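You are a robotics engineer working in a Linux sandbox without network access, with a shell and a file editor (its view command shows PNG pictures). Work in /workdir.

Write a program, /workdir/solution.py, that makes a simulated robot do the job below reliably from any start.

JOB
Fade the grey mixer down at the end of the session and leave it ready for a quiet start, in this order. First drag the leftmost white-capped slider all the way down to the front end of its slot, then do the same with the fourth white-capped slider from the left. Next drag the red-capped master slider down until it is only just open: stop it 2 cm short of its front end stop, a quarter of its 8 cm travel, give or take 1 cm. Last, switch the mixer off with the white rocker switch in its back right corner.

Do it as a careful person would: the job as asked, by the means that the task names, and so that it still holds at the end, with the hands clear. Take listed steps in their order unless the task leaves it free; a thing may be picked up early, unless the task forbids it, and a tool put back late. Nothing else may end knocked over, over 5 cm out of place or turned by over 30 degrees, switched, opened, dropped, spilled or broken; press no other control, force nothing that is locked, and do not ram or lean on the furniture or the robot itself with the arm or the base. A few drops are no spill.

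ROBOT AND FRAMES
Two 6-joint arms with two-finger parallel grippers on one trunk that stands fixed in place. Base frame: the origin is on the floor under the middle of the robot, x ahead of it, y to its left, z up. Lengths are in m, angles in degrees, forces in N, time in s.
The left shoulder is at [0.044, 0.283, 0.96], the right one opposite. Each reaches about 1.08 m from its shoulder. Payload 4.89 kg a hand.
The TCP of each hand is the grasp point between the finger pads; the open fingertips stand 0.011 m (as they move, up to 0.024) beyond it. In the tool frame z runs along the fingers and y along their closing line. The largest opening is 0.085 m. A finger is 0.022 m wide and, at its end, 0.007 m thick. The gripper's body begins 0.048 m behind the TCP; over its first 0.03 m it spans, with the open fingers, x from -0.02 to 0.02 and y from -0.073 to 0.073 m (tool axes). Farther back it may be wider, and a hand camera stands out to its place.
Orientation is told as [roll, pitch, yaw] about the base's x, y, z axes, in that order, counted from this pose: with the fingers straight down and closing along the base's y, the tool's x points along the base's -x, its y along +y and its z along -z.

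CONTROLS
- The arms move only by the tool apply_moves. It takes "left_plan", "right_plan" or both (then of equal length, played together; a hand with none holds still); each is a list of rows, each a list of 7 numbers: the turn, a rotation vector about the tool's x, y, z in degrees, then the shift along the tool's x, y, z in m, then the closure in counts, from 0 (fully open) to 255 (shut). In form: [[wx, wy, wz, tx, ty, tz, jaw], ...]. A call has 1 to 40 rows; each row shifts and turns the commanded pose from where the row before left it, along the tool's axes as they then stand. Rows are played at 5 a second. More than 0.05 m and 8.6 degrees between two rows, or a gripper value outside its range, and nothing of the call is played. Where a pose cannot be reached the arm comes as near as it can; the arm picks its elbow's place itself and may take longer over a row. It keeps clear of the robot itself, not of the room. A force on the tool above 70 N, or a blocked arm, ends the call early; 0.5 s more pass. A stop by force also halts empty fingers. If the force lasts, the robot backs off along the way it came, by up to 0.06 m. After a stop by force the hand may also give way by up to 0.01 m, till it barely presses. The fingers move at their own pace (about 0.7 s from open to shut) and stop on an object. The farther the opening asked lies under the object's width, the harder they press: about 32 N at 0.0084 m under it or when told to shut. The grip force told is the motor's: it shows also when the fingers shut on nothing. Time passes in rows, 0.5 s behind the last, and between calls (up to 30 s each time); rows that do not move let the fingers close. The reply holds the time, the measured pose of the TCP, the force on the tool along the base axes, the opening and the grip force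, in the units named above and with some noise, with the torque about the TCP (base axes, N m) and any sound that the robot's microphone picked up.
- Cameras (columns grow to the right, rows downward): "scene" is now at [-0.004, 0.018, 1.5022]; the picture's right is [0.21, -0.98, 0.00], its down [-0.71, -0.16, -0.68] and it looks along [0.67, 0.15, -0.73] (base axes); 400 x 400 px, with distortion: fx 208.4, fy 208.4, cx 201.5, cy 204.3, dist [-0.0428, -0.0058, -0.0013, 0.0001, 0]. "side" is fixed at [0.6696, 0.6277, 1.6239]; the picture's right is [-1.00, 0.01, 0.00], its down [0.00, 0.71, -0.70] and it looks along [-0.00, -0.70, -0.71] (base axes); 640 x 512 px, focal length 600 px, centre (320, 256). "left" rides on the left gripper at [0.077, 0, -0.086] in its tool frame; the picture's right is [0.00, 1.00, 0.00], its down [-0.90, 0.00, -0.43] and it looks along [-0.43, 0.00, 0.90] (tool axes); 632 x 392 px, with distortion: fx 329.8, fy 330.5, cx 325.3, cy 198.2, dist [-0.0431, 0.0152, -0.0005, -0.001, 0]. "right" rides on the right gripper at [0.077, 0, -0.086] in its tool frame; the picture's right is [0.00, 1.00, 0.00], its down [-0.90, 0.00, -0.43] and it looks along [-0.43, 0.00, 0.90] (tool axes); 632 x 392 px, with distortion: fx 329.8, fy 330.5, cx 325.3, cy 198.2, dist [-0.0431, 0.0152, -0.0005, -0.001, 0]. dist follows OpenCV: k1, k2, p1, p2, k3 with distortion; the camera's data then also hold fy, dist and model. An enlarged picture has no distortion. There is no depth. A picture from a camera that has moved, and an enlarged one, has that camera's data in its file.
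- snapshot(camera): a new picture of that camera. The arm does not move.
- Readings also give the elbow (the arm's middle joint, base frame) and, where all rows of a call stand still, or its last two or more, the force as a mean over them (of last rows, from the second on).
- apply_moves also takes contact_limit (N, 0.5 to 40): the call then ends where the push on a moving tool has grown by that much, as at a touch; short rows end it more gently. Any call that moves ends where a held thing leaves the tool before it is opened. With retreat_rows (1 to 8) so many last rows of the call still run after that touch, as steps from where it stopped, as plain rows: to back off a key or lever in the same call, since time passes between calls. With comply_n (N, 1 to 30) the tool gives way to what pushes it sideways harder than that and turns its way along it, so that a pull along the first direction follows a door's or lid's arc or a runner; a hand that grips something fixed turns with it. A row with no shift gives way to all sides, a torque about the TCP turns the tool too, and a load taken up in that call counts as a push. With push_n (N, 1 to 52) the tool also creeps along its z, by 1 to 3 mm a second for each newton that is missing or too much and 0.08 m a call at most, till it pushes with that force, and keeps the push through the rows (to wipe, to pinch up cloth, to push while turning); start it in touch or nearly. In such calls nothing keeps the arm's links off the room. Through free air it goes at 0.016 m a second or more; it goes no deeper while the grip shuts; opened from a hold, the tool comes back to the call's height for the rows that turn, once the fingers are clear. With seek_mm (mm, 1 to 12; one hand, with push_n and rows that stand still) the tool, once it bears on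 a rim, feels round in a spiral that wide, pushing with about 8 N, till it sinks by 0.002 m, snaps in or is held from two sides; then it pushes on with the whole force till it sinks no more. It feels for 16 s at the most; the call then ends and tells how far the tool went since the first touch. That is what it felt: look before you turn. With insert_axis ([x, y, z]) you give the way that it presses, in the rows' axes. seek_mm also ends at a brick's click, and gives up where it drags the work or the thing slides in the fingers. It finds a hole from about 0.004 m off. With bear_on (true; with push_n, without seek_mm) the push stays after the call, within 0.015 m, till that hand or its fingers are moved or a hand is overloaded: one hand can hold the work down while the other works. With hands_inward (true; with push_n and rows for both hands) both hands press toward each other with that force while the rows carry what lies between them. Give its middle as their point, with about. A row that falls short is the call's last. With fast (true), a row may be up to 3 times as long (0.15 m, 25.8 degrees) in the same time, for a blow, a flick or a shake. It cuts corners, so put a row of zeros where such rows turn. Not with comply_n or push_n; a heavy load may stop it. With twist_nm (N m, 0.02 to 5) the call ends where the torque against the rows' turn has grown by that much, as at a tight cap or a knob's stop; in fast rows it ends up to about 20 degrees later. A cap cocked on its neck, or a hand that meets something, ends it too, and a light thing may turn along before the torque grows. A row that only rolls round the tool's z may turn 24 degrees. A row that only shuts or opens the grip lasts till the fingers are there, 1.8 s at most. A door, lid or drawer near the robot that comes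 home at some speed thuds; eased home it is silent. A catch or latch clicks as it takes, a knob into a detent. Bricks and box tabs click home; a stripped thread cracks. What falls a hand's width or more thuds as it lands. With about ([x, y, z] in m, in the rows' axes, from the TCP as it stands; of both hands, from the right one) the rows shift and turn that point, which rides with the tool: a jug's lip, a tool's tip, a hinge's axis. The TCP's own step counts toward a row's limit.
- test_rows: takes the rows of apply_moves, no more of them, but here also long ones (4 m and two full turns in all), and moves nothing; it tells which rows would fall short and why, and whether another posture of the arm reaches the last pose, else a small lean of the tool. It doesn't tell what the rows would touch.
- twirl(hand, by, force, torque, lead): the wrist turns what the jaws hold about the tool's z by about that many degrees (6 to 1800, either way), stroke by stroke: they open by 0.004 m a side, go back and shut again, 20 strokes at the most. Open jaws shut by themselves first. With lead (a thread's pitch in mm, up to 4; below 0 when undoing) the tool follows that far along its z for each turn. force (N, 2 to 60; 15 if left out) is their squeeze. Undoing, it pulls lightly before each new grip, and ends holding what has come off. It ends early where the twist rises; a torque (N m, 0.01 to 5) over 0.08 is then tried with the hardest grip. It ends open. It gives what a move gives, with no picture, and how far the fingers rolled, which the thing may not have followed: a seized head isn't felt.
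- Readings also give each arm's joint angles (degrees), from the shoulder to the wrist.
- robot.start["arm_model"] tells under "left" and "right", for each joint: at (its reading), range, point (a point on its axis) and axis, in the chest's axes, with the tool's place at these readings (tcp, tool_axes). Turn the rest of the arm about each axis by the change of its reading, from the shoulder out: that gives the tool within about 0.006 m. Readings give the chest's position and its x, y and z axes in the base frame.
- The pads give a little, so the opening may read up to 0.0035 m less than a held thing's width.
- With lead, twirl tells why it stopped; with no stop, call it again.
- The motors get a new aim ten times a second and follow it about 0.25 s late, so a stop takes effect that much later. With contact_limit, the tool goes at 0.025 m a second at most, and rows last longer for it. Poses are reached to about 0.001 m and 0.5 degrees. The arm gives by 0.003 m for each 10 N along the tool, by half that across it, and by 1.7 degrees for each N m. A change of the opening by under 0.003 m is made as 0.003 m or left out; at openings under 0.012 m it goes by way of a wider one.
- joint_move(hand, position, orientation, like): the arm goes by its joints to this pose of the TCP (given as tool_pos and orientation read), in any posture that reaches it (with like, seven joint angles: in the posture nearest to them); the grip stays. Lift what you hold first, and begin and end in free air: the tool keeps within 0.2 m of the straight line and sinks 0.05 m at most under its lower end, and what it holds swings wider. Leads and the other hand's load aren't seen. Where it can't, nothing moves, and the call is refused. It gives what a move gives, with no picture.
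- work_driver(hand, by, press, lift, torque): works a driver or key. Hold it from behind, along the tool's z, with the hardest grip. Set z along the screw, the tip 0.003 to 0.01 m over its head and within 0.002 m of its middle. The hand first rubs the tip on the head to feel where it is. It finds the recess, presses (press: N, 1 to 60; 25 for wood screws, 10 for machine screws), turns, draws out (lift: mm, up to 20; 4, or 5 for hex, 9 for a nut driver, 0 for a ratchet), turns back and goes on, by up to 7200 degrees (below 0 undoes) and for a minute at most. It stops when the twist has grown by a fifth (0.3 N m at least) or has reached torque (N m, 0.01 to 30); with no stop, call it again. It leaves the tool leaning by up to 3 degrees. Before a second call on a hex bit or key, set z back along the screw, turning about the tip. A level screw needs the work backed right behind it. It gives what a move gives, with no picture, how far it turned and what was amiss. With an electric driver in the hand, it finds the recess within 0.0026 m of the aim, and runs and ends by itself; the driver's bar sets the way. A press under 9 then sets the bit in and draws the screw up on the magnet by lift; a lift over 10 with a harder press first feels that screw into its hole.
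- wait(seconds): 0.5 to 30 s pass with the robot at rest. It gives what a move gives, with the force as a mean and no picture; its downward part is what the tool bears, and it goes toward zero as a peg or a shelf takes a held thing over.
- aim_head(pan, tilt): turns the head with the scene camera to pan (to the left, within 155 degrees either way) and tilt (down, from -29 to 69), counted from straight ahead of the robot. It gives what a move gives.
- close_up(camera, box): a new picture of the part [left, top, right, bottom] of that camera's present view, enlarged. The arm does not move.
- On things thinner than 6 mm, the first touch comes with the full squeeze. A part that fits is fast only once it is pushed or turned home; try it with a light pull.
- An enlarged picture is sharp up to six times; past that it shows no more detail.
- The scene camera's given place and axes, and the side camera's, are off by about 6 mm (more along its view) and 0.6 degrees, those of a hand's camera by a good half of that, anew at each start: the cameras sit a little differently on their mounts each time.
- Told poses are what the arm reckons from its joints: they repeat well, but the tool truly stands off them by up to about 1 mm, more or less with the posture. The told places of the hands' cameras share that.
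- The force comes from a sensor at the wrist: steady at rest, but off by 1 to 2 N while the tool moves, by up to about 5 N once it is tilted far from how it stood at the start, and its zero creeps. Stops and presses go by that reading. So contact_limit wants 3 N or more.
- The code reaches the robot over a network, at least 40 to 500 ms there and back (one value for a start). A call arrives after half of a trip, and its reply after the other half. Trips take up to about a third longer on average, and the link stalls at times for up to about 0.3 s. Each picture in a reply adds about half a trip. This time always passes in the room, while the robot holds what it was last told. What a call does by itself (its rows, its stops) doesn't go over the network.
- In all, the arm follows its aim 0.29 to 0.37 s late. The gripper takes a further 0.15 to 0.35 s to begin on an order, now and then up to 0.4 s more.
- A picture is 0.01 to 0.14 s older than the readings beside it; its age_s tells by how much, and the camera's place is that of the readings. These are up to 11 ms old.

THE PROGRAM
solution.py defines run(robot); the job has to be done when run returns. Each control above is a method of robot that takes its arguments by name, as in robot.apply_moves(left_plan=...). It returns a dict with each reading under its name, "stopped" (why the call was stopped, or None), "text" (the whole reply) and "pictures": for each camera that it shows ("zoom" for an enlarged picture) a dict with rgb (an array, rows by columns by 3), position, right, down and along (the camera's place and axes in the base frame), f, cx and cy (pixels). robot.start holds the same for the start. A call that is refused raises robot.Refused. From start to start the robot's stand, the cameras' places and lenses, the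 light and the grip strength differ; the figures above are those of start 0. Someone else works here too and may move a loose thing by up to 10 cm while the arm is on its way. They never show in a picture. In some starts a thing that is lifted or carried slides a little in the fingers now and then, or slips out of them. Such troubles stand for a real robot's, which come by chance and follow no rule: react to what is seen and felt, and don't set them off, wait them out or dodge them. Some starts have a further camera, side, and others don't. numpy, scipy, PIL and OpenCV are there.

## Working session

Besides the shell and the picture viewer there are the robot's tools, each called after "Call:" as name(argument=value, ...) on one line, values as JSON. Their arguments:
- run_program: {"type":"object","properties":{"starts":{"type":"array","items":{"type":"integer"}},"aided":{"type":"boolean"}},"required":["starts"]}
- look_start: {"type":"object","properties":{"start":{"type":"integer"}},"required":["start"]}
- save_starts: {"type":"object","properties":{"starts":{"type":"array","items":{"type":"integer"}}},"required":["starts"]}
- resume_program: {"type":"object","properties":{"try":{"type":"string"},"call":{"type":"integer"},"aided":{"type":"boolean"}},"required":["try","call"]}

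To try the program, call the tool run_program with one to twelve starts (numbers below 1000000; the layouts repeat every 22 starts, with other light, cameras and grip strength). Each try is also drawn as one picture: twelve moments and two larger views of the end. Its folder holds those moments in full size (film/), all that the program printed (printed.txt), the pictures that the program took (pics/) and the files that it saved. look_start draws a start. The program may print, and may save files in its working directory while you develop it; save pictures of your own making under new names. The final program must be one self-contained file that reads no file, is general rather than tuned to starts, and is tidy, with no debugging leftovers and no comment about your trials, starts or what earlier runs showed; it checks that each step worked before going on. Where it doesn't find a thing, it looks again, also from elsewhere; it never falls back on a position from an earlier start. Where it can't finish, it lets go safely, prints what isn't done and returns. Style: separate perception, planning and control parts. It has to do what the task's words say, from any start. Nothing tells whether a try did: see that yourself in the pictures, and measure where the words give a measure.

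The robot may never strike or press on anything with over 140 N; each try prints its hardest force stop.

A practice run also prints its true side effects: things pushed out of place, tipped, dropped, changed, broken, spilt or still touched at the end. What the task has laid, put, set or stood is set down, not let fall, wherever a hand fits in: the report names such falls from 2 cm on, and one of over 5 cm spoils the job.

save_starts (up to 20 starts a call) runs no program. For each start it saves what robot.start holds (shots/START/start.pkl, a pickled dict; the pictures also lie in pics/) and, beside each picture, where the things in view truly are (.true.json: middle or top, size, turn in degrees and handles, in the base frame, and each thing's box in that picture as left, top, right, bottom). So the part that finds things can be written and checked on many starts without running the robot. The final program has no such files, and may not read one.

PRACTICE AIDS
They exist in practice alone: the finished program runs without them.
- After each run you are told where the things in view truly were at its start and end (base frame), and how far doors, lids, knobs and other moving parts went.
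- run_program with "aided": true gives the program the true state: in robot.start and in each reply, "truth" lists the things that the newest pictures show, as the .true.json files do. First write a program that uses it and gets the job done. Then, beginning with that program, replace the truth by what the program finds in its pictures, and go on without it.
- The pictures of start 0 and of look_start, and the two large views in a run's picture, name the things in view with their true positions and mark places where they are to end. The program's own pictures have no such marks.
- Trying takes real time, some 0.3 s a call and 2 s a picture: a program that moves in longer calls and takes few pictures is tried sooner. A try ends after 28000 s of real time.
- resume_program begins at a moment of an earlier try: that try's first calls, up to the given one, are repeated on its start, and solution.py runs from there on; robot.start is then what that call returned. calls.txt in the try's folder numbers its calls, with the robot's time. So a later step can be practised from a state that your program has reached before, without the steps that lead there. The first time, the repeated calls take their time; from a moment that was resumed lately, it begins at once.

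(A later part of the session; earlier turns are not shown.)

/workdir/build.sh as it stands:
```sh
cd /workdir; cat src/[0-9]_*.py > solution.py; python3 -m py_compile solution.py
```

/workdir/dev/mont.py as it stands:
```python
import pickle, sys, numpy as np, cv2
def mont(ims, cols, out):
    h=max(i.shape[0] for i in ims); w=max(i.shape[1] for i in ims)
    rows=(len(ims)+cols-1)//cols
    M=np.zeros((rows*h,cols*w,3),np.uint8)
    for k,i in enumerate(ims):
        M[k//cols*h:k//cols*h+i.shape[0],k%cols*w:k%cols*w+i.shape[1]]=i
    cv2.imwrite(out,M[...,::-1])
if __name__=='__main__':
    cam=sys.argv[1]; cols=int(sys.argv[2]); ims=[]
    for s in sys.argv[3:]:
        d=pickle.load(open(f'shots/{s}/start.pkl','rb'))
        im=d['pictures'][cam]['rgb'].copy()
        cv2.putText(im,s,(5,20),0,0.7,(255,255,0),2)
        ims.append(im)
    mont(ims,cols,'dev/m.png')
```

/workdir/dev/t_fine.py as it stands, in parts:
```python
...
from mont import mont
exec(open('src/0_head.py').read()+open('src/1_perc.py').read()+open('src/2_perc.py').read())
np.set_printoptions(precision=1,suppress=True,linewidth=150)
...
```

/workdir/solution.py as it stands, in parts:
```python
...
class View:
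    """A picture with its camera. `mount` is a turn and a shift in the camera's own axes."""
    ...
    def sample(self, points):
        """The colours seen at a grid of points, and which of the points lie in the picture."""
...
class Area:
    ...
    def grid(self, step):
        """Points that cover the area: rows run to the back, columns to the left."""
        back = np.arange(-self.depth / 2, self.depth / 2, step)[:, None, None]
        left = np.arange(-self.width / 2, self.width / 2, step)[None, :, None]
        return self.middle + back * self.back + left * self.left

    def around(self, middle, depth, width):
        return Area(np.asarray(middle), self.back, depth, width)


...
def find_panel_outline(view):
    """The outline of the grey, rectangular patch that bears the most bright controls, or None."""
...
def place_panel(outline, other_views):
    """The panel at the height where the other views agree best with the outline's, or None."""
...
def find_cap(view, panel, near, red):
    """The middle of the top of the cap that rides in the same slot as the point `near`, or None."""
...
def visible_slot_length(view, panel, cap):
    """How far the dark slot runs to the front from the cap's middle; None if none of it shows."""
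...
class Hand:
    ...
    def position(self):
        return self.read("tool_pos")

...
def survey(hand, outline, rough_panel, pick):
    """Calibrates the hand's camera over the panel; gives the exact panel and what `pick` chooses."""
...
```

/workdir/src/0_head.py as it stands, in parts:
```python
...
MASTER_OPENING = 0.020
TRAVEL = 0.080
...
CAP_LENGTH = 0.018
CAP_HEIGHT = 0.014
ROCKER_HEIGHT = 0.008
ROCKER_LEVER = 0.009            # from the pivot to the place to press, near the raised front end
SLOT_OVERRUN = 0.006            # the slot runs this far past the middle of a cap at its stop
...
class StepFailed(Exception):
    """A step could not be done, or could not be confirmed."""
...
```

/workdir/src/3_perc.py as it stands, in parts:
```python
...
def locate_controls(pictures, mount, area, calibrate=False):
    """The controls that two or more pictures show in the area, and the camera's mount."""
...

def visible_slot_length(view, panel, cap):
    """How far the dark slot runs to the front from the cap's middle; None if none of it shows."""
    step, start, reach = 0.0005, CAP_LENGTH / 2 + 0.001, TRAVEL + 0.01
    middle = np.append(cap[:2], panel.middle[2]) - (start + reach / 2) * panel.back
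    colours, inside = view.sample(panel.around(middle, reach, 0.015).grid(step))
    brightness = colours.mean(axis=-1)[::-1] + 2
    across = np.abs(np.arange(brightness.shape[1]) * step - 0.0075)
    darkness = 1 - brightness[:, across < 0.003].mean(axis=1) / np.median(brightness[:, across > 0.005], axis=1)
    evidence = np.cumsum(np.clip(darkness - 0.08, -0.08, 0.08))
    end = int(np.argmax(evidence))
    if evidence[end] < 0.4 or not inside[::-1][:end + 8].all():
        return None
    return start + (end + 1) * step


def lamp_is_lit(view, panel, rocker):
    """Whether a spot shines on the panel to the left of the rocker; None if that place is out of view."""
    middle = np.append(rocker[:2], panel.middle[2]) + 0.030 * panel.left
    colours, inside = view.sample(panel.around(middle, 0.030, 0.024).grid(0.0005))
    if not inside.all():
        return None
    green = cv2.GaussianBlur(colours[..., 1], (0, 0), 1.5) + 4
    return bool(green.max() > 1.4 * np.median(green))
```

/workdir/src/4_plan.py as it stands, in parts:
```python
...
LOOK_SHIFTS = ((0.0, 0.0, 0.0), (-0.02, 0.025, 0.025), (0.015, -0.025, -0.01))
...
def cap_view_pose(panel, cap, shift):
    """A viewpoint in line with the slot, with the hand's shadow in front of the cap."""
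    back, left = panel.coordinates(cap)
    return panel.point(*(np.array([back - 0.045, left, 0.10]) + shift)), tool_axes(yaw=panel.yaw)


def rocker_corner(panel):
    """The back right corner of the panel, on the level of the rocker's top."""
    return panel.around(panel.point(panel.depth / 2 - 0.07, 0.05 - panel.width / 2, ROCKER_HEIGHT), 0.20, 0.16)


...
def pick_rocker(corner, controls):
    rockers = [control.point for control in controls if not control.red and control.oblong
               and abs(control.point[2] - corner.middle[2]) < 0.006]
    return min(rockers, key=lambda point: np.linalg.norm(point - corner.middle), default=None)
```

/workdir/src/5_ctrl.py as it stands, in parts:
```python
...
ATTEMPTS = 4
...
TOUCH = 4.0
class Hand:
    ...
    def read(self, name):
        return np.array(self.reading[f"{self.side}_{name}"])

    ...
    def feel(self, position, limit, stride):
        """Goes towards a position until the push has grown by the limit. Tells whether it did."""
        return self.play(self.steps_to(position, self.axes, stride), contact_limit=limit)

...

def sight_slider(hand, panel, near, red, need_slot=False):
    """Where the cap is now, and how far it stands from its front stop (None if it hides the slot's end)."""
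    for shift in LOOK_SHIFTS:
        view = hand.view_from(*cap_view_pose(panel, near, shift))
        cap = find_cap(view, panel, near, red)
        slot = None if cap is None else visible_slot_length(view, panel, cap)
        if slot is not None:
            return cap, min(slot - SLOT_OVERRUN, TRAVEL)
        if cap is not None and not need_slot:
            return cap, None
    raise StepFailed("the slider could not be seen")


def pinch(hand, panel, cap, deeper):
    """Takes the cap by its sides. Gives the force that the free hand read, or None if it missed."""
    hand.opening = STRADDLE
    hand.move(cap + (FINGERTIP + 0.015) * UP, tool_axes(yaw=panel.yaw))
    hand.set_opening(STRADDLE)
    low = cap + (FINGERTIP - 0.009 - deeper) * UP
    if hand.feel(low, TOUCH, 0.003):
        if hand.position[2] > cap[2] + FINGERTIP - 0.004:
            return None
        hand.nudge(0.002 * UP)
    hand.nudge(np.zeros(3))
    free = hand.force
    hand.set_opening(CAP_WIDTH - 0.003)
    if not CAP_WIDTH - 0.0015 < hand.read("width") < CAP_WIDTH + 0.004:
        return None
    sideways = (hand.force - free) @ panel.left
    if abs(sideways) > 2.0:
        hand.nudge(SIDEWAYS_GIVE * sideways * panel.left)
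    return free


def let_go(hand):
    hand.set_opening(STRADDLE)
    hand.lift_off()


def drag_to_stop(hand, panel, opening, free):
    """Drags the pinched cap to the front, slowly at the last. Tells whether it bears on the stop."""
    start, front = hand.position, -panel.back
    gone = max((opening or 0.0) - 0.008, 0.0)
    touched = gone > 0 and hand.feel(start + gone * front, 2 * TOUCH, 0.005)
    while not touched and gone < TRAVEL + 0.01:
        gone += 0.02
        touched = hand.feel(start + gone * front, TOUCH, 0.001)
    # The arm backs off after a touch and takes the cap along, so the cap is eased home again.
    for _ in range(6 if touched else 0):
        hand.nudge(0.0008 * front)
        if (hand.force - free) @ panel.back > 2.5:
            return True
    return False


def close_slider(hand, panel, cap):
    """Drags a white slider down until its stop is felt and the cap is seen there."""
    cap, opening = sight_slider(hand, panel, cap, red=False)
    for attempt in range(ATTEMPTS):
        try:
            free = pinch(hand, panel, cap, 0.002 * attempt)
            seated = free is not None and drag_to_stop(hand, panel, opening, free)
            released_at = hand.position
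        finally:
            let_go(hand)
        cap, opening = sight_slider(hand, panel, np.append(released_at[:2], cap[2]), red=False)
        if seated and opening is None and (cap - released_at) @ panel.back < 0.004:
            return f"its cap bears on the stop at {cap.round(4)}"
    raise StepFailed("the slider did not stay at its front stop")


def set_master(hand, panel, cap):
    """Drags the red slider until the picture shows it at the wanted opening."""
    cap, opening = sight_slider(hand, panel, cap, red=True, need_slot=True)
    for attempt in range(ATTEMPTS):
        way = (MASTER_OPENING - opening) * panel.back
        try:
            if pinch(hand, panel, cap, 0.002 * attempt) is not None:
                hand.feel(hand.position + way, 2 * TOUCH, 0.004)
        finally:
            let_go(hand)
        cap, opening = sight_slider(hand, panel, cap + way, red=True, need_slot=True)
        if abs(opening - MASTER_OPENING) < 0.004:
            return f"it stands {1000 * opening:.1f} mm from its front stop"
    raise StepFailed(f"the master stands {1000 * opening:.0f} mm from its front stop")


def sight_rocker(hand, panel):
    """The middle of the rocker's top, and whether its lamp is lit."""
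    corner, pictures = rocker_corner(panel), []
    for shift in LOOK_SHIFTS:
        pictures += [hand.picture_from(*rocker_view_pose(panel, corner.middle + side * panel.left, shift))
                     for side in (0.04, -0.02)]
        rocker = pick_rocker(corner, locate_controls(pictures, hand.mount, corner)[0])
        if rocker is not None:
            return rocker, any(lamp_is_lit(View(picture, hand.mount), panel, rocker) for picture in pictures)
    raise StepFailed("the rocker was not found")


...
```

Call:
run_program(starts=[12,45,17,20,13,21])

```text
start 12: the program ran to its end; ended at 106 s after 66 calls; force stops 0; side effects: none; picture: runs/008_start12/film.png
truly, at the start (base frame, m): mixer channel one fader middle [0.735, 0.27, 0.879], slid to 0.06 (shut 0.0, open 0.08); mixer channel four fader middle [0.74, 0.105, 0.879], slid to 0.065 (shut 0.0, open 0.08); mixer master fader middle [0.75, -0.12, 0.879], slid to 0.075 (shut 0.0, open 0.08); mixer power switch middle [0.955, -0.13, 0.874], turned to 7.0 degrees (shut -7.0, open 7.0); mixer channel two fader middle [0.675, 0.215, 0.879], slid to 0.0 (shut 0.0, open 0.08); mixer channel three fader middle [0.675, 0.16, 0.879], slid to 0.0 (shut 0.0, open 0.08); mixer channel five fader middle [0.675, 0.05, 0.879], slid to 0.0 (shut 0.0, open 0.08); drum machine step sixteen key middle [0.66, 0.411, 0.852], slid to -0.0 (shut 0.0, open 0.003); mixer channel six fader middle [0.675, -0.005, 0.879], slid to 0.0 (shut 0.0, open 0.08); drum machine step fifteen key middle [0.659, 0.435, 0.852], slid to -0.0 (shut 0.0, open 0.003); mixer channel two mute key middle [0.802, 0.215, 0.873], slid to -0.0 (shut 0.0, open 0.003); mixer channel one mute key middle [0.802, 0.27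, 0.873], slid to -0.0 (shut 0.0, open 0.003); drum machine step fourteen key middle [0.659, 0.458, 0.852], slid to -0.0 (shut 0.0, open 0.003); mixer channel three mute key middle [0.802, 0.16, 0.873], slid to -0.0 (shut 0.0, open 0.003); mixer channel four mute key middle [0.802, 0.105, 0.873], slid to -0.0 (shut 0.0, open 0.003); drum machine step thirteen key middle [0.658, 0.482, 0.852], slid to -0.0 (shut 0.0, open 0.003)
truly, at the end (base frame, m): mixer channel one fader middle [0.675, 0.27, 0.879], slid to -0.0 (shut 0.0, open 0.08); mixer channel four fader middle [0.74, 0.105, 0.879], slid to 0.065 (shut 0.0, open 0.08); mixer master fader middle [0.75, -0.12, 0.879], slid to 0.075 (shut 0.0, open 0.08); mixer power switch middle [0.955, -0.13, 0.874], turned to 7.0 degrees (shut -7.0, open 7.0); mixer channel two fader middle [0.675, 0.215, 0.879], slid to 0.0 (shut 0.0, open 0.08); mixer channel three fader middle [0.675, 0.16, 0.879], slid to 0.0 (shut 0.0, open 0.08); drum machine step sixteen key middle [0.66, 0.411, 0.852], slid to -0.0 (shut 0.0, open 0.003); drum machine step fifteen key middle [0.659, 0.435, 0.852], slid to -0.0 (shut 0.0, open 0.003); modular synthesizer step one knob middle [0.861, -0.373, 1.002], turned to 30.0 degrees (shut 0.0, open 270.0); drum machine step fourteen key middle [0.659, 0.458, 0.852], slid to -0.0 (shut 0.0, open 0.003); modular synthesizer step two knob middle [0.861, -0.408, 1.002], turned to 80.0 degrees (shut 0.0, open 270.0); drum machine step thirteen key middle [0.658, 0.482, 0.852], slid to -0.0 (shut 0.0, open 0.003); mixer channel five fader middle [0.675, 0.05, 0.879], slid to 0.0 (shut 0.0, open 0.08); patch lead plug middle [0.648, -0.405, 0.806], turned -124.0 degrees; mixer channel one mute key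 middle [0.802, 0.27, 0.873], slid to -0.0 (shut 0.0, open 0.003); modular synthesizer step three knob middle [0.861, -0.443, 1.002], turned to 130.0 degrees (shut 0.0, open 270.0)
truly, parts that move: mixer channel one fader slides from 0 (shut) to 80 (open) mm: 60 at the start, -0 to 60 on the way, -0 at the end; mixer channel four fader slides from 0 (shut) to 80 (open) mm: 65 at the start, 65 to 65 on the way, 65 at the end; mixer master fader slides from 0 (shut) to 80 (open) mm: 75 at the start, 75 to 75 on the way, 75 at the end; mixer power switch turns from -7 (shut) to 7 (open) degrees: 7 at the start, 7 to 7 on the way, 7 at the end; mixer channel two fader slides from 0 (shut) to 80 (open) mm: 0 at the start, 0 to 0 on the way, 0 at the end; mixer channel three fader slides from 0 (shut) to 80 (open) mm: 0 at the start, 0 to 0 on the way, 0 at the end; mixer channel five fader slides from 0 (shut) to 80 (open) mm: 0 at the start, 0 to 0 on the way, 0 at the end; drum machine step sixteen key slides from 0 (shut) to 3 (open) mm: -0 at the start, -0 to -0 on the way, -0 at the end
Stopped: the slider did not stay at its front stop. Not done: close slider 1, close slider 4, set the master, switch the mixer off.

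start 45: the program ran to its end; ended at 137 s after 78 calls; force stops 0; side effects: none; picture: runs/008_start45/film.png
truly, at the start (base frame, m): mixer channel one fader middle [0.735, 0.17, 0.879], slid to 0.06 (shut 0.0, open 0.08); mixer channel four fader middle [0.74, 0.005, 0.879], slid to 0.065 (shut 0.0, open 0.08); mixer master fader middle [0.75, -0.22, 0.879], slid to 0.075 (shut 0.0, open 0.08); mixer power switch middle [0.955, -0.23, 0.874], turned to 7.0 degrees (shut -7.0, open 7.0); mixer channel six fader middle [0.675, -0.105, 0.879], slid to 0.0 (shut 0.0, open 0.08); mixer channel five fader middle [0.675, -0.05, 0.879], slid to 0.0 (shut 0.0, open 0.08); mixer channel six mute key middle [0.802, -0.105, 0.873], slid to -0.0 (shut 0.0, open 0.003); modular synthesizer step one knob middle [0.861, -0.473, 1.002], turned to 30.0 degrees (shut 0.0, open 270.0); mixer channel two fader middle [0.675, 0.115, 0.879], slid to 0.0 (shut 0.0, open 0.08); mixer channel five mute key middle [0.802, -0.05, 0.873], slid to -0.0 (shut 0.0, open 0.003); mixer channel six bass knob middle [0.845, -0.105, 0.879], turned to 135.0 degrees (shut 0.0, open 270.0); mixer channel three fader middle [0.675, 0.06, 0.879], slid to 0.0 (shut 0.0, open 0.08); modular synthesizer step two knob middle [0.861, -0.508, 1.002], turned to 80.0 degrees (shut 0.0, open 270.0); mixer channel five bass knob middle [0.845, -0.05, 0.879], turned to 135.0 degrees (shut 0.0, open 270.0); mixer channel four mute key middle [0.802, 0.005, 0.873], slid to -0.0 (shut 0.0, open 0.003); mixer channel six treble knob middle [0.89, -0.105, 0.879], turned to 135.0 degrees (shut 0.0, open 270.0)
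truly, at the end (base frame, m): mixer channel one fader middle [0.675, 0.17, 0.879], slid to -0.0 (shut 0.0, open 0.08); mixer channel four fader middle [0.675, 0.005, 0.879], slid to -0.0 (shut 0.0, open 0.08); mixer master fader middle [0.694, -0.22, 0.879], slid to 0.0193 (shut 0.0, open 0.08); mixer power switch middle [0.955, -0.23, 0.874], turned to -7.0 degrees (shut -7.0, open 7.0); drum machine step fourteen key middle [0.659, 0.358, 0.852], slid to -0.0 (shut 0.0, open 0.003); drum machine step thirteen key middle [0.658, 0.381, 0.852], slid to -0.0 (shut 0.0, open 0.003); mixer channel two fader middle [0.675, 0.115, 0.879], slid to 0.0 (shut 0.0, open 0.08); drum machine step twelve key middle [0.657, 0.405, 0.852], slid to -0.0 (shut 0.0, open 0.003); mixer channel six fader middle [0.675, -0.105, 0.879], slid to 0.0 (shut 0.0, open 0.08); drum machine step eleven key middle [0.656, 0.428, 0.852], slid to -0.0 (shut 0.0, open 0.003); mixer channel three fader middle [0.675, 0.06, 0.879], slid to 0.0 (shut 0.0, open 0.08); drum machine step nine key middle [0.655, 0.475, 0.852], slid to -0.0 (shut 0.0, open 0.003); mixer channel five fader middle [0.675, -0.05, 0.879], slid to 0.0 (shut 0.0, open 0.08); drum machine start key middle [0.71, 0.439, 0.852], slid to -0.0 (shut 0.0, open 0.003); drum machine step eight key middle [0.654, 0.499, 0.852], slid to -0.0 (shut 0.0, open 0.003); drum machine step seven key middle [0.653, 0.522, 0.852], slid to -0.0 (shut 0.0, open 0.003)
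truly, parts that move: mixer channel one fader slides from 0 (shut) to 80 (open) mm: 60 at the start, 0 to 60 on the way, -0 at the end; mixer channel four fader slides from 0 (shut) to 80 (open) mm: 65 at the start, -0 to 65 on the way, -0 at the end; mixer master fader slides from 0 (shut) to 80 (open) mm: 75 at the start, 19.3 to 75 on the way, 19.3 at the end; mixer power switch turns from -7 (shut) to 7 (open) degrees: 7 at the start, -7 to 7 on the way, -7 at the end; mixer channel six fader slides from 0 (shut) to 80 (open) mm: 0 at the start, 0 to 0 on the way, 0 at the end; mixer channel five fader slides from 0 (shut) to 80 (open) mm: 0 at the start, 0 to 0 on the way, 0 at the end; mixer channel six mute key slides from 0 (shut) to 3 (open) mm: -0 at the start, -0 to -0 on the way, -0 at the end; modular synthesizer step one knob turns from 0 (shut) to 270 (open) degrees: 30 at the start, 30 to 30 on the way, 30 at the end
Done: close slider 1; its cap bears on the stop at [0.6745 0.1703 0.885 ].
Done: close slider 4; its cap bears on the stop at [0.6747 0.0051 0.885 ].
Done: set the master; it stands 20.0 mm from its front stop.
Done: switch the mixer off; its lamp has gone out.

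start 17: the program ran to its end; ended at 131 s after 78 calls; force stops 0; side effects: none; picture: runs/008_start17/film.png
truly, at the start (base frame, m): mixer channel one fader middle [0.735, 0.17, 0.879], slid to 0.06 (shut 0.0, open 0.08); mixer channel four fader middle [0.74, 0.005, 0.879], slid to 0.065 (shut 0.0, open 0.08); mixer master fader middle [0.75, -0.22, 0.879], slid to 0.075 (shut 0.0, open 0.08); mixer power switch middle [0.955, -0.23, 0.874], turned to 7.0 degrees (shut -7.0, open 7.0); mixer channel two fader middle [0.675, 0.115, 0.879], slid to 0.0 (shut 0.0, open 0.08); mixer channel three fader middle [0.675, 0.06, 0.879], slid to 0.0 (shut 0.0, open 0.08); mixer channel six fader middle [0.675, -0.105, 0.879], slid to 0.0 (shut 0.0, open 0.08)
truly, at the end (base frame, m): mixer channel one fader middle [0.675, 0.17, 0.879], slid to -0.0 (shut 0.0, open 0.08); mixer channel four fader middle [0.675, 0.005, 0.879], slid to -0.0 (shut 0.0, open 0.08); mixer master fader middle [0.695, -0.22, 0.879], slid to 0.0205 (shut 0.0, open 0.08); mixer power switch middle [0.955, -0.23, 0.874], turned to -7.0 degrees (shut -7.0, open 7.0); drum machine step fifteen key middle [0.659, 0.335, 0.852], slid to -0.0 (shut 0.0, open 0.003); drum machine step fourteen key middle [0.659, 0.358, 0.852], slid to -0.0 (shut 0.0, open 0.003); mixer channel two fader middle [0.675, 0.115, 0.879], slid to 0.0 (shut 0.0, open 0.08); mixer channel six fader middle [0.675, -0.105, 0.879], slid to 0.0 (shut 0.0, open 0.08); drum machine step eleven key middle [0.656, 0.429, 0.852], slid to -0.0 (shut 0.0, open 0.003); drum machine step ten key middle [0.655, 0.452, 0.852], slid to -0.0 (shut 0.0, open 0.003); drum machine step nine key middle [0.654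, 0.476, 0.852], slid to -0.0 (shut 0.0, open 0.003); mixer channel three fader middle [0.675, 0.06, 0.879], slid to 0.0 (shut 0.0, open 0.08); mixer channel five fader middle [0.675, -0.05, 0.879], slid to 0.0 (shut 0.0, open 0.08); drum machine start key middle [0.71, 0.44, 0.852], slid to -0.0 (shut 0.0, open 0.003); drum machine step seven key middle [0.653, 0.523, 0.852], slid to -0.0 (shut 0.0, open 0.003); modular synthesizer step one knob middle [0.861, -0.473, 1.002], turned to 30.0 degrees (shut 0.0, open 270.0)
truly, parts that move: mixer channel one fader slides from 0 (shut) to 80 (open) mm: 60 at the start, 0 to 60 on the way, -0 at the end; mixer channel four fader slides from 0 (shut) to 80 (open) mm: 65 at the start, -0 to 65 on the way, -0 at the end; mixer master fader slides from 0 (shut) to 80 (open) mm: 75 at the start, 20.5 to 75 on the way, 20.5 at the end; mixer power switch turns from -7 (shut) to 7 (open) degrees: 7 at the start, -7 to 7 on the way, -7 at the end; mixer channel two fader slides from 0 (shut) to 80 (open) mm: 0 at the start, 0 to 0 on the way, 0 at the end; mixer channel three fader slides from 0 (shut) to 80 (open) mm: 0 at the start, 0 to 0 on the way, 0 at the end; mixer channel six fader slides from 0 (shut) to 80 (open) mm: 0 at the start, 0 to 0 on the way, 0 at the end; drum machine step sixteen key slides from 0 (shut) to 3 (open) mm: -0 at the start, -0 to -0 on the way, -0 at the end
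Done: close slider 1; its cap bears on the stop at [0.6751 0.1709 0.8824].
Done: close slider 4; its cap bears on the stop at [0.6748 0.0059 0.8824].
Done: set the master; it stands 21.0 mm from its front stop.
Done: switch the mixer off; its lamp has gone out.

start 20: the program ran to its end; ended at 124 s after 67 calls; force stops 0; side effects: none; picture: runs/008_start20/film.png
truly, at the start (base frame, m): mixer channel one fader middle [0.735, 0.22, 0.879], slid to 0.06 (shut 0.0, open 0.08); mixer channel four fader middle [0.74, 0.055, 0.879], slid to 0.065 (shut 0.0, open 0.08); mixer master fader middle [0.75, -0.17, 0.879], slid to 0.075 (shut 0.0, open 0.08); mixer power switch middle [0.955, -0.18, 0.874], turned to 7.0 degrees (shut -7.0, open 7.0); mixer channel two fader middle [0.675, 0.165, 0.879], slid to 0.0 (shut 0.0, open 0.08); mixer channel six fader middle [0.675, -0.055, 0.879], slid to 0.0 (shut 0.0, open 0.08); mixer channel three fader middle [0.675, 0.11, 0.879], slid to 0.0 (shut 0.0, open 0.08); mixer channel five fader middle [0.675, 0.0, 0.879], slid to 0.0 (shut 0.0, open 0.08); mixer channel six mute key middle [0.802, -0.055, 0.873], slid to -0.0 (shut 0.0, open 0.003); drum machine step sixteen key middle [0.66, 0.361, 0.852], slid to -0.0 (shut 0.0, open 0.003); modular synthesizer step one knob middle [0.861, -0.423, 1.002], turned to 30.0 degrees (shut 0.0, open 270.0); mixer channel two mute key middle [0.802, 0.165, 0.873], slid to -0.0 (shut 0.0, open 0.003); mixer channel one mute key middle [0.802, 0.22, 0.873], slid to -0.0 (shut 0.0, open 0.003); drum machine step fifteen key middle [0.66, 0.385, 0.852], slid to -0.0 (shut 0.0, open 0.003); mixer channel three mute key middle [0.802, 0.11, 0.873], slid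 to -0.0 (shut 0.0, open 0.003); mixer channel six bass knob middle [0.845, -0.055, 0.879], turned to 135.0 degrees (shut 0.0, open 270.0)
truly, at the end (base frame, m): mixer channel one fader middle [0.675, 0.22, 0.879], slid to -0.0 (shut 0.0, open 0.08); mixer channel four fader middle [0.74, 0.055, 0.879], slid to 0.065 (shut 0.0, open 0.08); mixer master fader middle [0.75, -0.17, 0.879], slid to 0.075 (shut 0.0, open 0.08); mixer power switch middle [0.955, -0.18, 0.874], turned to 7.0 degrees (shut -7.0, open 7.0); mixer channel two fader middle [0.675, 0.165, 0.879], slid to 0.0 (shut 0.0, open 0.08); drum machine step sixteen key middle [0.66, 0.361, 0.852], slid to -0.0 (shut 0.0, open 0.003); drum machine step fifteen key middle [0.66, 0.385, 0.852], slid to -0.0 (shut 0.0, open 0.003); drum machine step fourteen key middle [0.659, 0.408, 0.852], slid to -0.0 (shut 0.0, open 0.003); mixer channel three fader middle [0.675, 0.11, 0.879], slid to 0.0 (shut 0.0, open 0.08); drum machine step thirteen key middle [0.658, 0.431, 0.852], slid to -0.0 (shut 0.0, open 0.003); drum machine step twelve key middle [0.657, 0.455, 0.852], slid to -0.0 (shut 0.0, open 0.003); mixer channel six fader middle [0.675, -0.055, 0.879], slid to 0.0 (shut 0.0, open 0.08); modular synthesizer step one knob middle [0.861, -0.423, 1.002], turned to 30.0 degrees (shut 0.0, open 270.0); mixer channel one mute key middle [0.802, 0.22, 0.873], slid to -0.0 (shut 0.0, open 0.003); modular synthesizer step two knob middle [0.861, -0.458, 1.002], turned to 80.0 degrees (shut 0.0, open 270.0); drum machine power switch middle [0.764, 0.426, 0.854], turned to -7.0 degrees (shut -7.0, open 7.0)
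truly, parts that move: mixer channel one fader slides from 0 (shut) to 80 (open) mm: 60 at the start, -0 to 60.1 on the way, -0 at the end; mixer channel four fader slides from 0 (shut) to 80 (open) mm: 65 at the start, 65 to 65 on the way, 65 at the end; mixer master fader slides from 0 (shut) to 80 (open) mm: 75 at the start, 75 to 75 on the way, 75 at the end; mixer power switch turns from -7 (shut) to 7 (open) degrees: 7 at the start, 7 to 7 on the way, 7 at the end; mixer channel two fader slides from 0 (shut) to 80 (open) mm: 0 at the start, 0 to 0 on the way, 0 at the end; mixer channel six fader slides from 0 (shut) to 80 (open) mm: 0 at the start, 0 to 0 on the way, 0 at the end; mixer channel three fader slides from 0 (shut) to 80 (open) mm: 0 at the start, 0 to 0 on the way, 0 at the end; mixer channel five fader slides from 0 (shut) to 80 (open) mm: 0 at the start, 0 to 0 on the way, 0 at the end
Stopped: the slider did not stay at its front stop. Not done: close slider 1, close slider 4, set the master, switch the mixer off.

start 13: the program ran to its end; ended at 204 s after 114 calls; force stops 0; side effects: none; picture: runs/008_start13/film.png
truly, at the start (base frame, m): mixer channel one fader middle [0.735, 0.17, 0.879], slid to 0.06 (shut 0.0, open 0.08); mixer channel four fader middle [0.74, 0.005, 0.879], slid to 0.065 (shut 0.0, open 0.08); mixer master fader middle [0.75, -0.22, 0.879], slid to 0.075 (shut 0.0, open 0.08); mixer power switch middle [0.955, -0.23, 0.874], turned to 7.0 degrees (shut -7.0, open 7.0); mixer channel two fader middle [0.675, 0.115, 0.879], slid to 0.0 (shut 0.0, open 0.08); mixer channel three fader middle [0.675, 0.06, 0.879], slid to 0.0 (shut 0.0, open 0.08); mixer channel six fader middle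 [0.675, -0.105, 0.879], slid to 0.0 (shut 0.0, open 0.08); mixer channel five fader middle [0.675, -0.05, 0.879], slid to 0.0 (shut 0.0, open 0.08); drum machine step sixteen key middle [0.66, 0.311, 0.852], slid to -0.0 (shut 0.0, open 0.003); drum machine step fifteen key middle [0.659, 0.335, 0.852], slid to -0.0 (shut 0.0, open 0.003); drum machine step fourteen key middle [0.659, 0.358, 0.852], slid to -0.0 (shut 0.0, open 0.003)
truly, at the end (base frame, m): mixer channel one fader middle [0.675, 0.17, 0.879], slid to -0.0 (shut 0.0, open 0.08); mixer channel four fader middle [0.675, 0.005, 0.879], slid to -0.0 (shut 0.0, open 0.08); mixer master fader middle [0.75, -0.22, 0.879], slid to 0.075 (shut 0.0, open 0.08); mixer power switch middle [0.955, -0.23, 0.874], turned to 7.0 degrees (shut -7.0, open 7.0); drum machine step sixteen key middle [0.66, 0.311, 0.852], slid to -0.0 (shut 0.0, open 0.003); drum machine step fifteen key middle [0.659, 0.335, 0.852], slid to -0.0 (shut 0.0, open 0.003); mixer channel two fader middle [0.675, 0.115, 0.879], slid to 0.0 (shut 0.0, open 0.08); mixer channel six fader middle [0.675, -0.105, 0.879], slid to 0.0 (shut 0.0, open 0.08); mixer channel three fader middle [0.675, 0.06, 0.879], slid to 0.0 (shut 0.0, open 0.08); mixer channel five fader middle [0.675, -0.05, 0.879], slid to 0.0 (shut 0.0, open 0.08); drum machine start key middle [0.71, 0.44, 0.852], slid to -0.0 (shut 0.0, open 0.003); modular synthesizer step one knob middle [0.861, -0.473, 1.002], turned to 30.0 degrees (shut 0.0, open 270.0); mixer channel one mute key middle [0.802, 0.17, 0.873], slid to -0.0 (shut 0.0, open 0.003); modular synthesizer step two knob middle [0.861, -0.508, 1.002], turned to 80.0 degrees (shut 0.0, open 270.0); mixer channel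 two mute key middle [0.802, 0.115, 0.873], slid to -0.0 (shut 0.0, open 0.003)
truly, parts that move: mixer channel one fader slides from 0 (shut) to 80 (open) mm: 60 at the start, -0 to 60.1 on the way, -0 at the end; mixer channel four fader slides from 0 (shut) to 80 (open) mm: 65 at the start, -0 to 65.2 on the way, -0 at the end; mixer master fader slides from 0 (shut) to 80 (open) mm: 75 at the start, 75 to 75 on the way, 75 at the end; mixer power switch turns from -7 (shut) to 7 (open) degrees: 7 at the start, 7 to 7 on the way, 7 at the end; mixer channel two fader slides from 0 (shut) to 80 (open) mm: 0 at the start, 0 to 0 on the way, 0 at the end; mixer channel three fader slides from 0 (shut) to 80 (open) mm: 0 at the start, 0 to 0 on the way, 0 at the end; mixer channel six fader slides from 0 (shut) to 80 (open) mm: 0 at the start, 0 to 0 on the way, 0 at the end; mixer channel five fader slides from 0 (shut) to 80 (open) mm: 0 at the start, 0 to 0 on the way, 0 at the end
Done: close slider 1; its cap bears on the stop at [0.6748 0.1688 0.8845].
Stopped: the slider did not stay at its front stop. Not done: close slider 4, set the master, switch the mixer off.

start 21: the program ran to its end; ended at 145 s after 78 calls; force stops 0; side effects: none; picture: runs/008_start21/film.png
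truly, at the start (base frame, m): mixer channel one fader middle [0.735, 0.22, 0.879], slid to 0.06 (shut 0.0, open 0.08); mixer channel four fader middle [0.74, 0.055, 0.879], slid to 0.065 (shut 0.0, open 0.08); mixer master fader middle [0.75, -0.17, 0.879], slid to 0.075 (shut 0.0, open 0.08); mixer power switch middle [0.955, -0.18, 0.874], turned to 7.0 degrees (shut -7.0, open 7.0); mixer channel six fader middle [0.675, -0.055, 0.879], slid to 0.0 (shut 0.0, open 0.08); mixer channel five fader middle [0.675, 0.0, 0.879], slid to 0.0 (shut 0.0, open 0.08); mixer channel two fader middle [0.675, 0.165, 0.879], slid to 0.0 (shut 0.0, open 0.08); mixer channel three fader middle [0.675, 0.11, 0.879], slid to 0.0 (shut 0.0, open 0.08); mixer channel six mute key middle [0.802, -0.055, 0.873], slid to -0.0 (shut 0.0, open 0.003); modular synthesizer step one knob middle [0.861, -0.423, 1.002], turned to 30.0 degrees (shut 0.0, open 270.0); patch lead plug middle [0.648, -0.455, 0.806], turned -124.0 degrees; drum machine step sixteen key middle [0.66, 0.361, 0.852], slid to -0.0 (shut 0.0, open 0.003); drum machine step fifteen key middle [0.66, 0.385, 0.852], slid to -0.0 (shut 0.0, open 0.003); modular synthesizer step two knob middle [0.861, -0.458, 1.002], turned to 80.0 degrees (shut 0.0, open 270.0); drum machine step fourteen key middle [0.659, 0.408, 0.852], slid to -0.0 (shut 0.0, open 0.003); patch lead plug middle [0.7, -0.455, 0.806], turned -121.0 degrees
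truly, at the end (base frame, m): mixer channel one fader middle [0.675, 0.22, 0.879], slid to -0.0 (shut 0.0, open 0.08); mixer channel four fader middle [0.675, 0.055, 0.879], slid to -0.0 (shut 0.0, open 0.08); mixer master fader middle [0.695, -0.17, 0.879], slid to 0.0199 (shut 0.0, open 0.08); mixer power switch middle [0.955, -0.18, 0.874], turned to -7.0 degrees (shut -7.0, open 7.0); mixer channel two fader middle [0.675, 0.165, 0.879], slid to 0.0 (shut 0.0, open 0.08); mixer channel three fader middle [0.675, 0.11, 0.879], slid to 0.0 (shut 0.0, open 0.08); mixer channel six fader middle [0.675, -0.055, 0.879], slid to 0.0 (shut 0.0, open 0.08); modular synthesizer step one knob middle [0.861, -0.423, 1.002], turned to 30.0 degrees (shut 0.0, open 270.0); mixer channel one mute key middle [0.802, 0.22, 0.873], slid to -0.0 (shut 0.0, open 0.003); modular synthesizer step two knob middle [0.861, -0.458, 1.002], turned to 80.0 degrees (shut 0.0, open 270.0); patch lead plug middle [0.648, -0.455, 0.806], turned -124.0 degrees; mixer channel two mute key middle [0.802, 0.165, 0.873], slid to -0.0 (shut 0.0, open 0.003); drum machine start key middle [0.71, 0.489, 0.852], slid to -0.0 (shut 0.0, open 0.003); mixer channel five fader middle [0.675, 0.0, 0.879], slid to 0.0 (shut 0.0, open 0.08); modular synthesizer step three knob middle [0.861, -0.493, 1.002], turned to 130.0 degrees (shut 0.0, open 270.0); mixer channel one bass knob middle [0.845, 0.22, 0.879], turned to 135.0 degrees (shut 0.0, open 270.0)
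truly, parts that move: mixer channel one fader slides from 0 (shut) to 80 (open) mm: 60 at the start, -0 to 60 on the way, -0 at the end; mixer channel four fader slides from 0 (shut) to 80 (open) mm: 65 at the start, -0 to 65 on the way, -0 at the end; mixer master fader slides from 0 (shut) to 80 (open) mm: 75 at the start, 19.9 to 75 on the way, 19.9 at the end; mixer power switch turns from -7 (shut) to 7 (open) degrees: 7 at the start, -7 to 7 on the way, -7 at the end; mixer channel six fader slides from 0 (shut) to 80 (open) mm: 0 at the start, 0 to 0 on the way, 0 at the end; mixer channel five fader slides from 0 (shut) to 80 (open) mm: 0 at the start, 0 to 0 on the way, 0 at the end; mixer channel two fader slides from 0 (shut) to 80 (open) mm: 0 at the start, 0 to 0 on the way, 0 at the end; mixer channel three fader slides from 0 (shut) to 80 (open) mm: 0 at the start, 0 to 0 on the way, 0 at the end
Done: close slider 1; its cap bears on the stop at [0.6747 0.221  0.8843].
Done: close slider 4; its cap bears on the stop at [0.6746 0.0556 0.8843].
Done: set the master; it stands 21.0 mm from its front stop.
Done: switch the mixer off; its lamp has gone out.
```

```bash
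cd /workdir; cat > dev/rp.py <<'E'
import sys; sys.path.insert(0,'dev'); sys.path.insert(0,'.')
import json,glob,os,re
from mont import mont
from solution import *
np.set_printoptions(precision=1,suppress=True,linewidth=170)
def pics(run,cam):
    out=[]
    for f in sorted(glob.glob(f'{run}/pics/*_{cam}.png')):
        n=int(os.path.basename(f)[:3])
        if n==0: continue
        p={k:(np.array(v,float) if isinstance(v,list) else v) for k,v in json.load(open(f[:-3]+'json')).items()}
        p['rgb']=np.ascontiguousarray(cv2.imread(f)[...,::-1]); p['n']=n; out.append(p)
    return out
class Fake:
    def __init__(s,side,P): s.side=side; s.P=list(P); s.mount=np.zeros(6)
    def picture_from(s,*a): return s.P.pop(0)
    def view_from(s,*a): return View(s.P.pop(0),s.mount)
def prefix(run):
    L,R=Fake('left',pics(run,'left')),Fake('right',pics(run,'right'))
    o=find_panel_outline(View(pics(run,'scene')[0])); rough=place_panel(o,[L.view_from(),R.view_from()])
    return L,R,o,rough
E
cat > dev/t_fail.py <<'E'
from rp import *
ims=[]
for run in sys.argv[1:]:
    L,R,o,rough=prefix(run); panel,caps=survey(L,o,rough,pick_channel_caps); print(run,panel.middle*1000,L.mount*1000)
    while L.P:
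        v=L.view_from(); near=min(caps,key=lambda c:abs(c[1]-v.position[1])); c=find_cap(v,panel,near,False); s=visible_slot_length(v,panel,c); print(' ',v.picture['n'],c*1000,s)
        if c[0]<.68 and len(ims)<14 and s:
            m=np.append(c[:2],panel.middle[2])-.02*panel.back
            im=v.sample(panel.around(m,.09,.03).grid(.00025))[0].astype(np.uint8)[::-1,::-1].copy(); ims.append(im)
mont(ims,14,'dev/m.png')
E
python3 dev/t_fail.py runs/008_start12 runs/008_start20 runs/008_start13
```

```text
runs/008_start12 [849.1  63.3 869.1] [-4.6  0.5 -0.5  1.2  0.6 -2.9]
  22 [736.  271.  883.1] 0.067
  37 [675.8 270.7 883.1] 0.013499999999999998
  51 [675.8 270.7 883.1] 0.013499999999999998
  67 [676.  270.6 883.1] 0.013499999999999998
  82 [675.8 270.9 883.1] 0.013499999999999998
runs/008_start20 [826.4  23.9 869.6] [ 4.3 -1.5  1.2 -2.8 -0.2  0.4]
  22 [735.4 219.3 883.6] 0.0665
  40 [675.4 219.2 883.6] 0.012999999999999998
  54 [675.5 219.2 883.6] 0.012999999999999998
  69 [675.2 219.2 883.6] 0.012999999999999998
  85 [675.4 219.2 883.6] 0.012999999999999998
runs/008_start13 [815.5 -24.7 870.5] [ 5.9  1.8  2.  -2.8 -3.4  4.9]
  22 [734.8 168.7 884.5] 0.067
  38 [674.9 168.9 884.5] 0.013499999999999998
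  54 [675.3 169.3 884.5] 0.012999999999999998
  68 [674.8 168.9 884.5] 0.012999999999999998
  84 [674.9 168.9 884.5] 0.012999999999999998
  86 [739.8   3.9 884.5] 0.072
  101 [674.5   3.9 884.5] 0.013499999999999998
  115 [675.1   3.9 884.5] 0.012999999999999998
  128 [674.5   3.9 884.5] 0.012999999999999998
  142 [675.    4.1 884.5] 0.012999999999999998
```

View /workdir/dev/m.png

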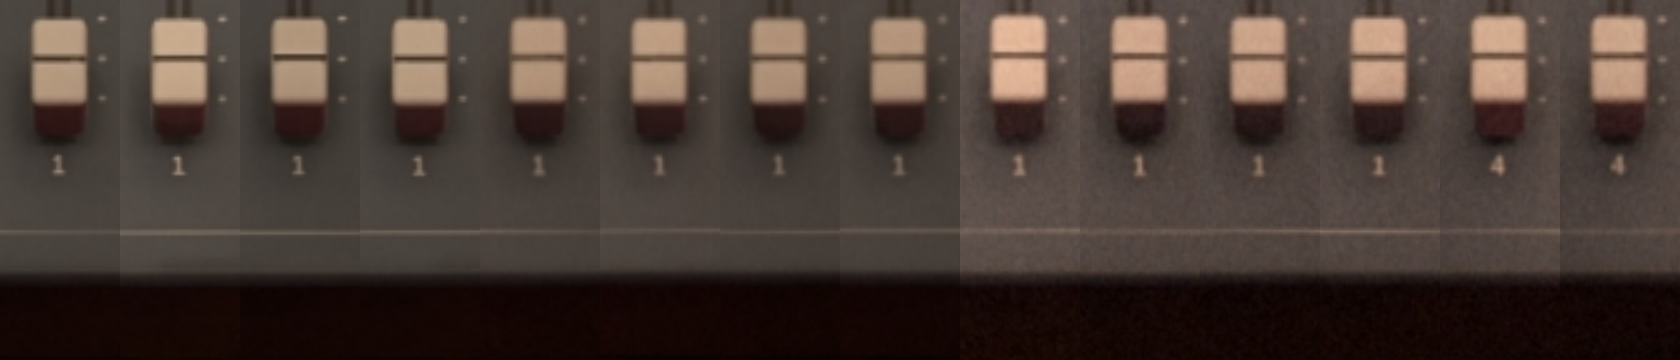

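```bash
cd /workdir; python3 - <<'E'
s=open('src/3_perc.py').read()
i=s.index('def visible_slot_length'); j=s.index('def lamp_is_lit')
s=s[:i]+'''def slot_darkness(view, panel, start, step):
    """How much darker the slot's line is than the panel beside it, step by step to the front."""
    strip = panel.around(np.append(start[:2], panel.middle[2]) - TRAVEL / 2 * panel.back, TRAVEL, 0.015)
    colours, inside = view.sample(strip.grid(step)[::-1])
    brightness = colours.mean(axis=-1) + 2
    across = np.abs(np.arange(brightness.shape[1]) * step - strip.width / 2)
    darkness = 1 - brightness[:, across < 0.003].mean(axis=1) / np.median(brightness[:, across > 0.005], axis=1)
    return darkness[np.logical_and.accumulate(inside.all(axis=1))]


def find_front_stop(view, panel, cap):
    """Where the cap would stand at its front stop; None if the cap or its shadow hides the slot's end."""
    step, start = 0.0005, cap - (CAP_LENGTH / 2 + CAP_SHADOW) * panel.back
    darkness = slot_darkness(view, panel, start, step)
    evidence = np.cumsum(np.append(0.0, np.clip(darkness - 0.08, -0.08, 0.08)))
    end = int(np.argmax(evidence))
    if evidence[end] < 0.5 or end > len(darkness) - 6:
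        return None
    return start - (end * step - SLOT_OVERRUN) * panel.back


'''+s[j:]
open('src/3_perc.py','w').write(s)
s=open('src/0_head.py').read()
s=s.replace('CAP_HEIGHT = 0.014\n','CAP_HEIGHT = 0.014\nCAP_SHADOW = 0.006              # how far a cap darkens the panel in front of it\n')
open('src/0_head.py','w').write(s)
s=open('src/5_ctrl.py').read()
i=s.index('def sight_slider'); j=s.index('def pinch')
s=s[:i]+'''def sight_slider(hand, panel, near, red, stop=None):
    """The cap and its front stop. The stop that is passed in stands where the slot's end is hidden now."""
    cap = None
    for shift in LOOK_SHIFTS:
        view = hand.view_from(*cap_view_pose(panel, near, shift))
        seen = find_cap(view, panel, near, red)
        if seen is None:
            continue
        cap, seen_stop = seen, find_front_stop(view, panel, seen)
        stop = stop if seen_stop is None else seen_stop
        if stop is not None:
            break
    if cap is None:
        raise StepFailed("the slider's cap could not be seen")
    return cap, stop


'''+s[j:]
s=s.replace('''    gone = max((opening or 0.0) - 0.008, 0.0)''','''    gone = max(opening - 0.008, 0.0)''')
i=s.index('def close_slider'); j=s.index('def sight_rocker')
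s=s[:i]+'''def close_slider(hand, panel, cap):
    """Drags a white slider down until its stop is felt and the cap is seen there."""
    cap, stop = sight_slider(hand, panel, cap, red=False)
    for attempt in range(ATTEMPTS):
        opening = 0.0 if stop is None else (cap - stop) @ panel.back
        try:
            free = pinch(hand, panel, cap, 0.002 * attempt)
            seated = free is not None and drag_to_stop(hand, panel, opening, free)
            released_at = np.append(hand.position[:2], cap[2])
        finally:
            let_go(hand)
        if seated and stop is None:
            stop = released_at
        cap, stop = sight_slider(hand, panel, released_at, red=False, stop=stop)
        if seated and (cap - stop) @ panel.back < 0.005:
            return f"its stop was felt, and it is seen {1000 * (cap - stop) @ panel.back:.1f} mm from it"
    raise StepFailed("the slider was not confirmed at its front stop")


def set_master(hand, panel, cap):
    """Drags the red slider until the picture shows it at the wanted opening."""
    cap, stop = sight_slider(hand, panel, cap, red=True)
    if stop is None:
        raise StepFailed("the front end of the master's slot could not be seen")
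    for attempt in range(ATTEMPTS):
        way = (MASTER_OPENING - (cap - stop) @ panel.back) * panel.back
        try:
            if pinch(hand, panel, cap, 0.002 * attempt) is not None:
                hand.feel(hand.position + way, 2 * TOUCH, 0.004)
        finally:
            let_go(hand)
        cap, stop = sight_slider(hand, panel, cap + way, red=True, stop=stop)
        opening = (cap - stop) @ panel.back
        if abs(opening - MASTER_OPENING) < 0.004:
            return f"it is seen {1000 * opening:.1f} mm from its front stop"
    raise StepFailed(f"the master stands {1000 * opening:.0f} mm from its front stop")


'''+s[j:]
open('src/5_ctrl.py','w').write(s)
E
sh build.sh; cat > dev/t_all.py <<'E'
from rp import *
def truth_y(run):
    s=int(re.search(r'start(\d+)',run).group(1)); return None
prof=[]
for run in sys.argv[1:]:
    L,R,o,rough=prefix(run); out=[f'{run[5:]} rough z {rough.middle[2]*1000:.0f}']
    for H,pick in ((L,pick_channel_caps),(R,pick_master_cap)):
        if len(H.P)<5: continue
        n0=len(H.P); panel,caps=survey(H,o,rough,pick); caps=caps if H is L else [caps]
        out.append(f'| {H.side[0]} n{n0-len(H.P)} z{panel.middle[2]*1000:.1f} yaw{panel.yaw:.2f}')
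        while H.P and H.P[0]['along'][0]<.6:
            v=H.view_from(); near=min(caps,key=lambda c:abs(c[1]-v.position[1])); c=find_cap(v,panel,near,H is R)
            if c is None: out.append('NOCAP'); continue
            s=find_front_stop(v,panel,c)
            d=slot_darkness(v,panel,c-.015*panel.back,.0005); x=c[0]-.015-np.arange(len(d))*.0005; prof.append((x,d))
            out.append(f'{c[0]*1000:.1f}/'+('-' if s is None else f'{s[0]*1000:.1f}'))
        if H is R and H.P:
            corner=rocker_corner(panel); P=H.P[:2]; r=pick_rocker(corner,locate_controls(P,H.mount,corner)[0])
            out.append(f'rocker {r*1000 if r is not None else None} {[lamp_is_lit(View(p,H.mount),panel,r) for p in H.P]}')
    print(' '.join(out))
im=np.full((400,1100,3),255,np.uint8)
for x,d in prof: cv2.polylines(im,[np.c_[(x-.635)*10000,250-d*400].astype(np.int32)],False,(0,0,200),1)
cv2.line(im,(0,218),(1100,218),(255,0,0),1); cv2.line(im,(0,250),(1100,250),(0,0,0),1); cv2.imwrite('dev/m.png',im)
E
python3 dev/t_all.py runs/007_start14 runs/008_start*
```

```text
007_start14 rough z 875 | l n5 z871.2 yaw0.00 735.4/674.9 675.5/- 740.3/675.3 675.2/- | r n5 z871.2 yaw-0.19 750.2/674.7 693.8/674.3 rocker [ 955.1 -179.6  877.5] [True, True, False]
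008_start12 rough z 885 | l n5 z869.1 yaw-0.18 736.0/675.0 675.8/- 675.8/- 676.0/- 675.8/-
008_start13 rough z 860 | l n5 z870.5 yaw-0.20 734.8/673.8 674.9/- 675.3/- 674.8/- 674.9/- 739.8/673.8 674.5/- 675.1/- 674.5/- 675.0/-
008_start17 rough z 885 | l n5 z868.4 yaw-0.02 734.9/672.9 675.1/- 740.0/674.5 675.0/- | r n5 z871.8 yaw-0.02 749.7/674.7 695.3/674.3 rocker [ 955.1 -230.2  877.3] [True, True, False]
008_start20 rough z 875 | l n5 z869.6 yaw0.07 735.4/674.9 675.4/- 675.5/- 675.2/- 675.4/-
008_start21 rough z 880 | l n5 z870.3 yaw0.00 734.8/674.3 674.7/- 740.0/674.0 674.6/- | r n5 z871.4 yaw-0.13 750.9/675.4 696.2/675.2 rocker [ 955.8 -180.5  878. ] [True, True, False]
008_start45 rough z 870 | l n5 z871.0 yaw-0.08 734.4/673.9 674.6/- 739.6/674.6 674.8/- | r n5 z871.5 yaw-0.06 751.1/675.1 695.0/675.0 rocker [ 956.4 -231.2  877.5] [True, True, False]
```

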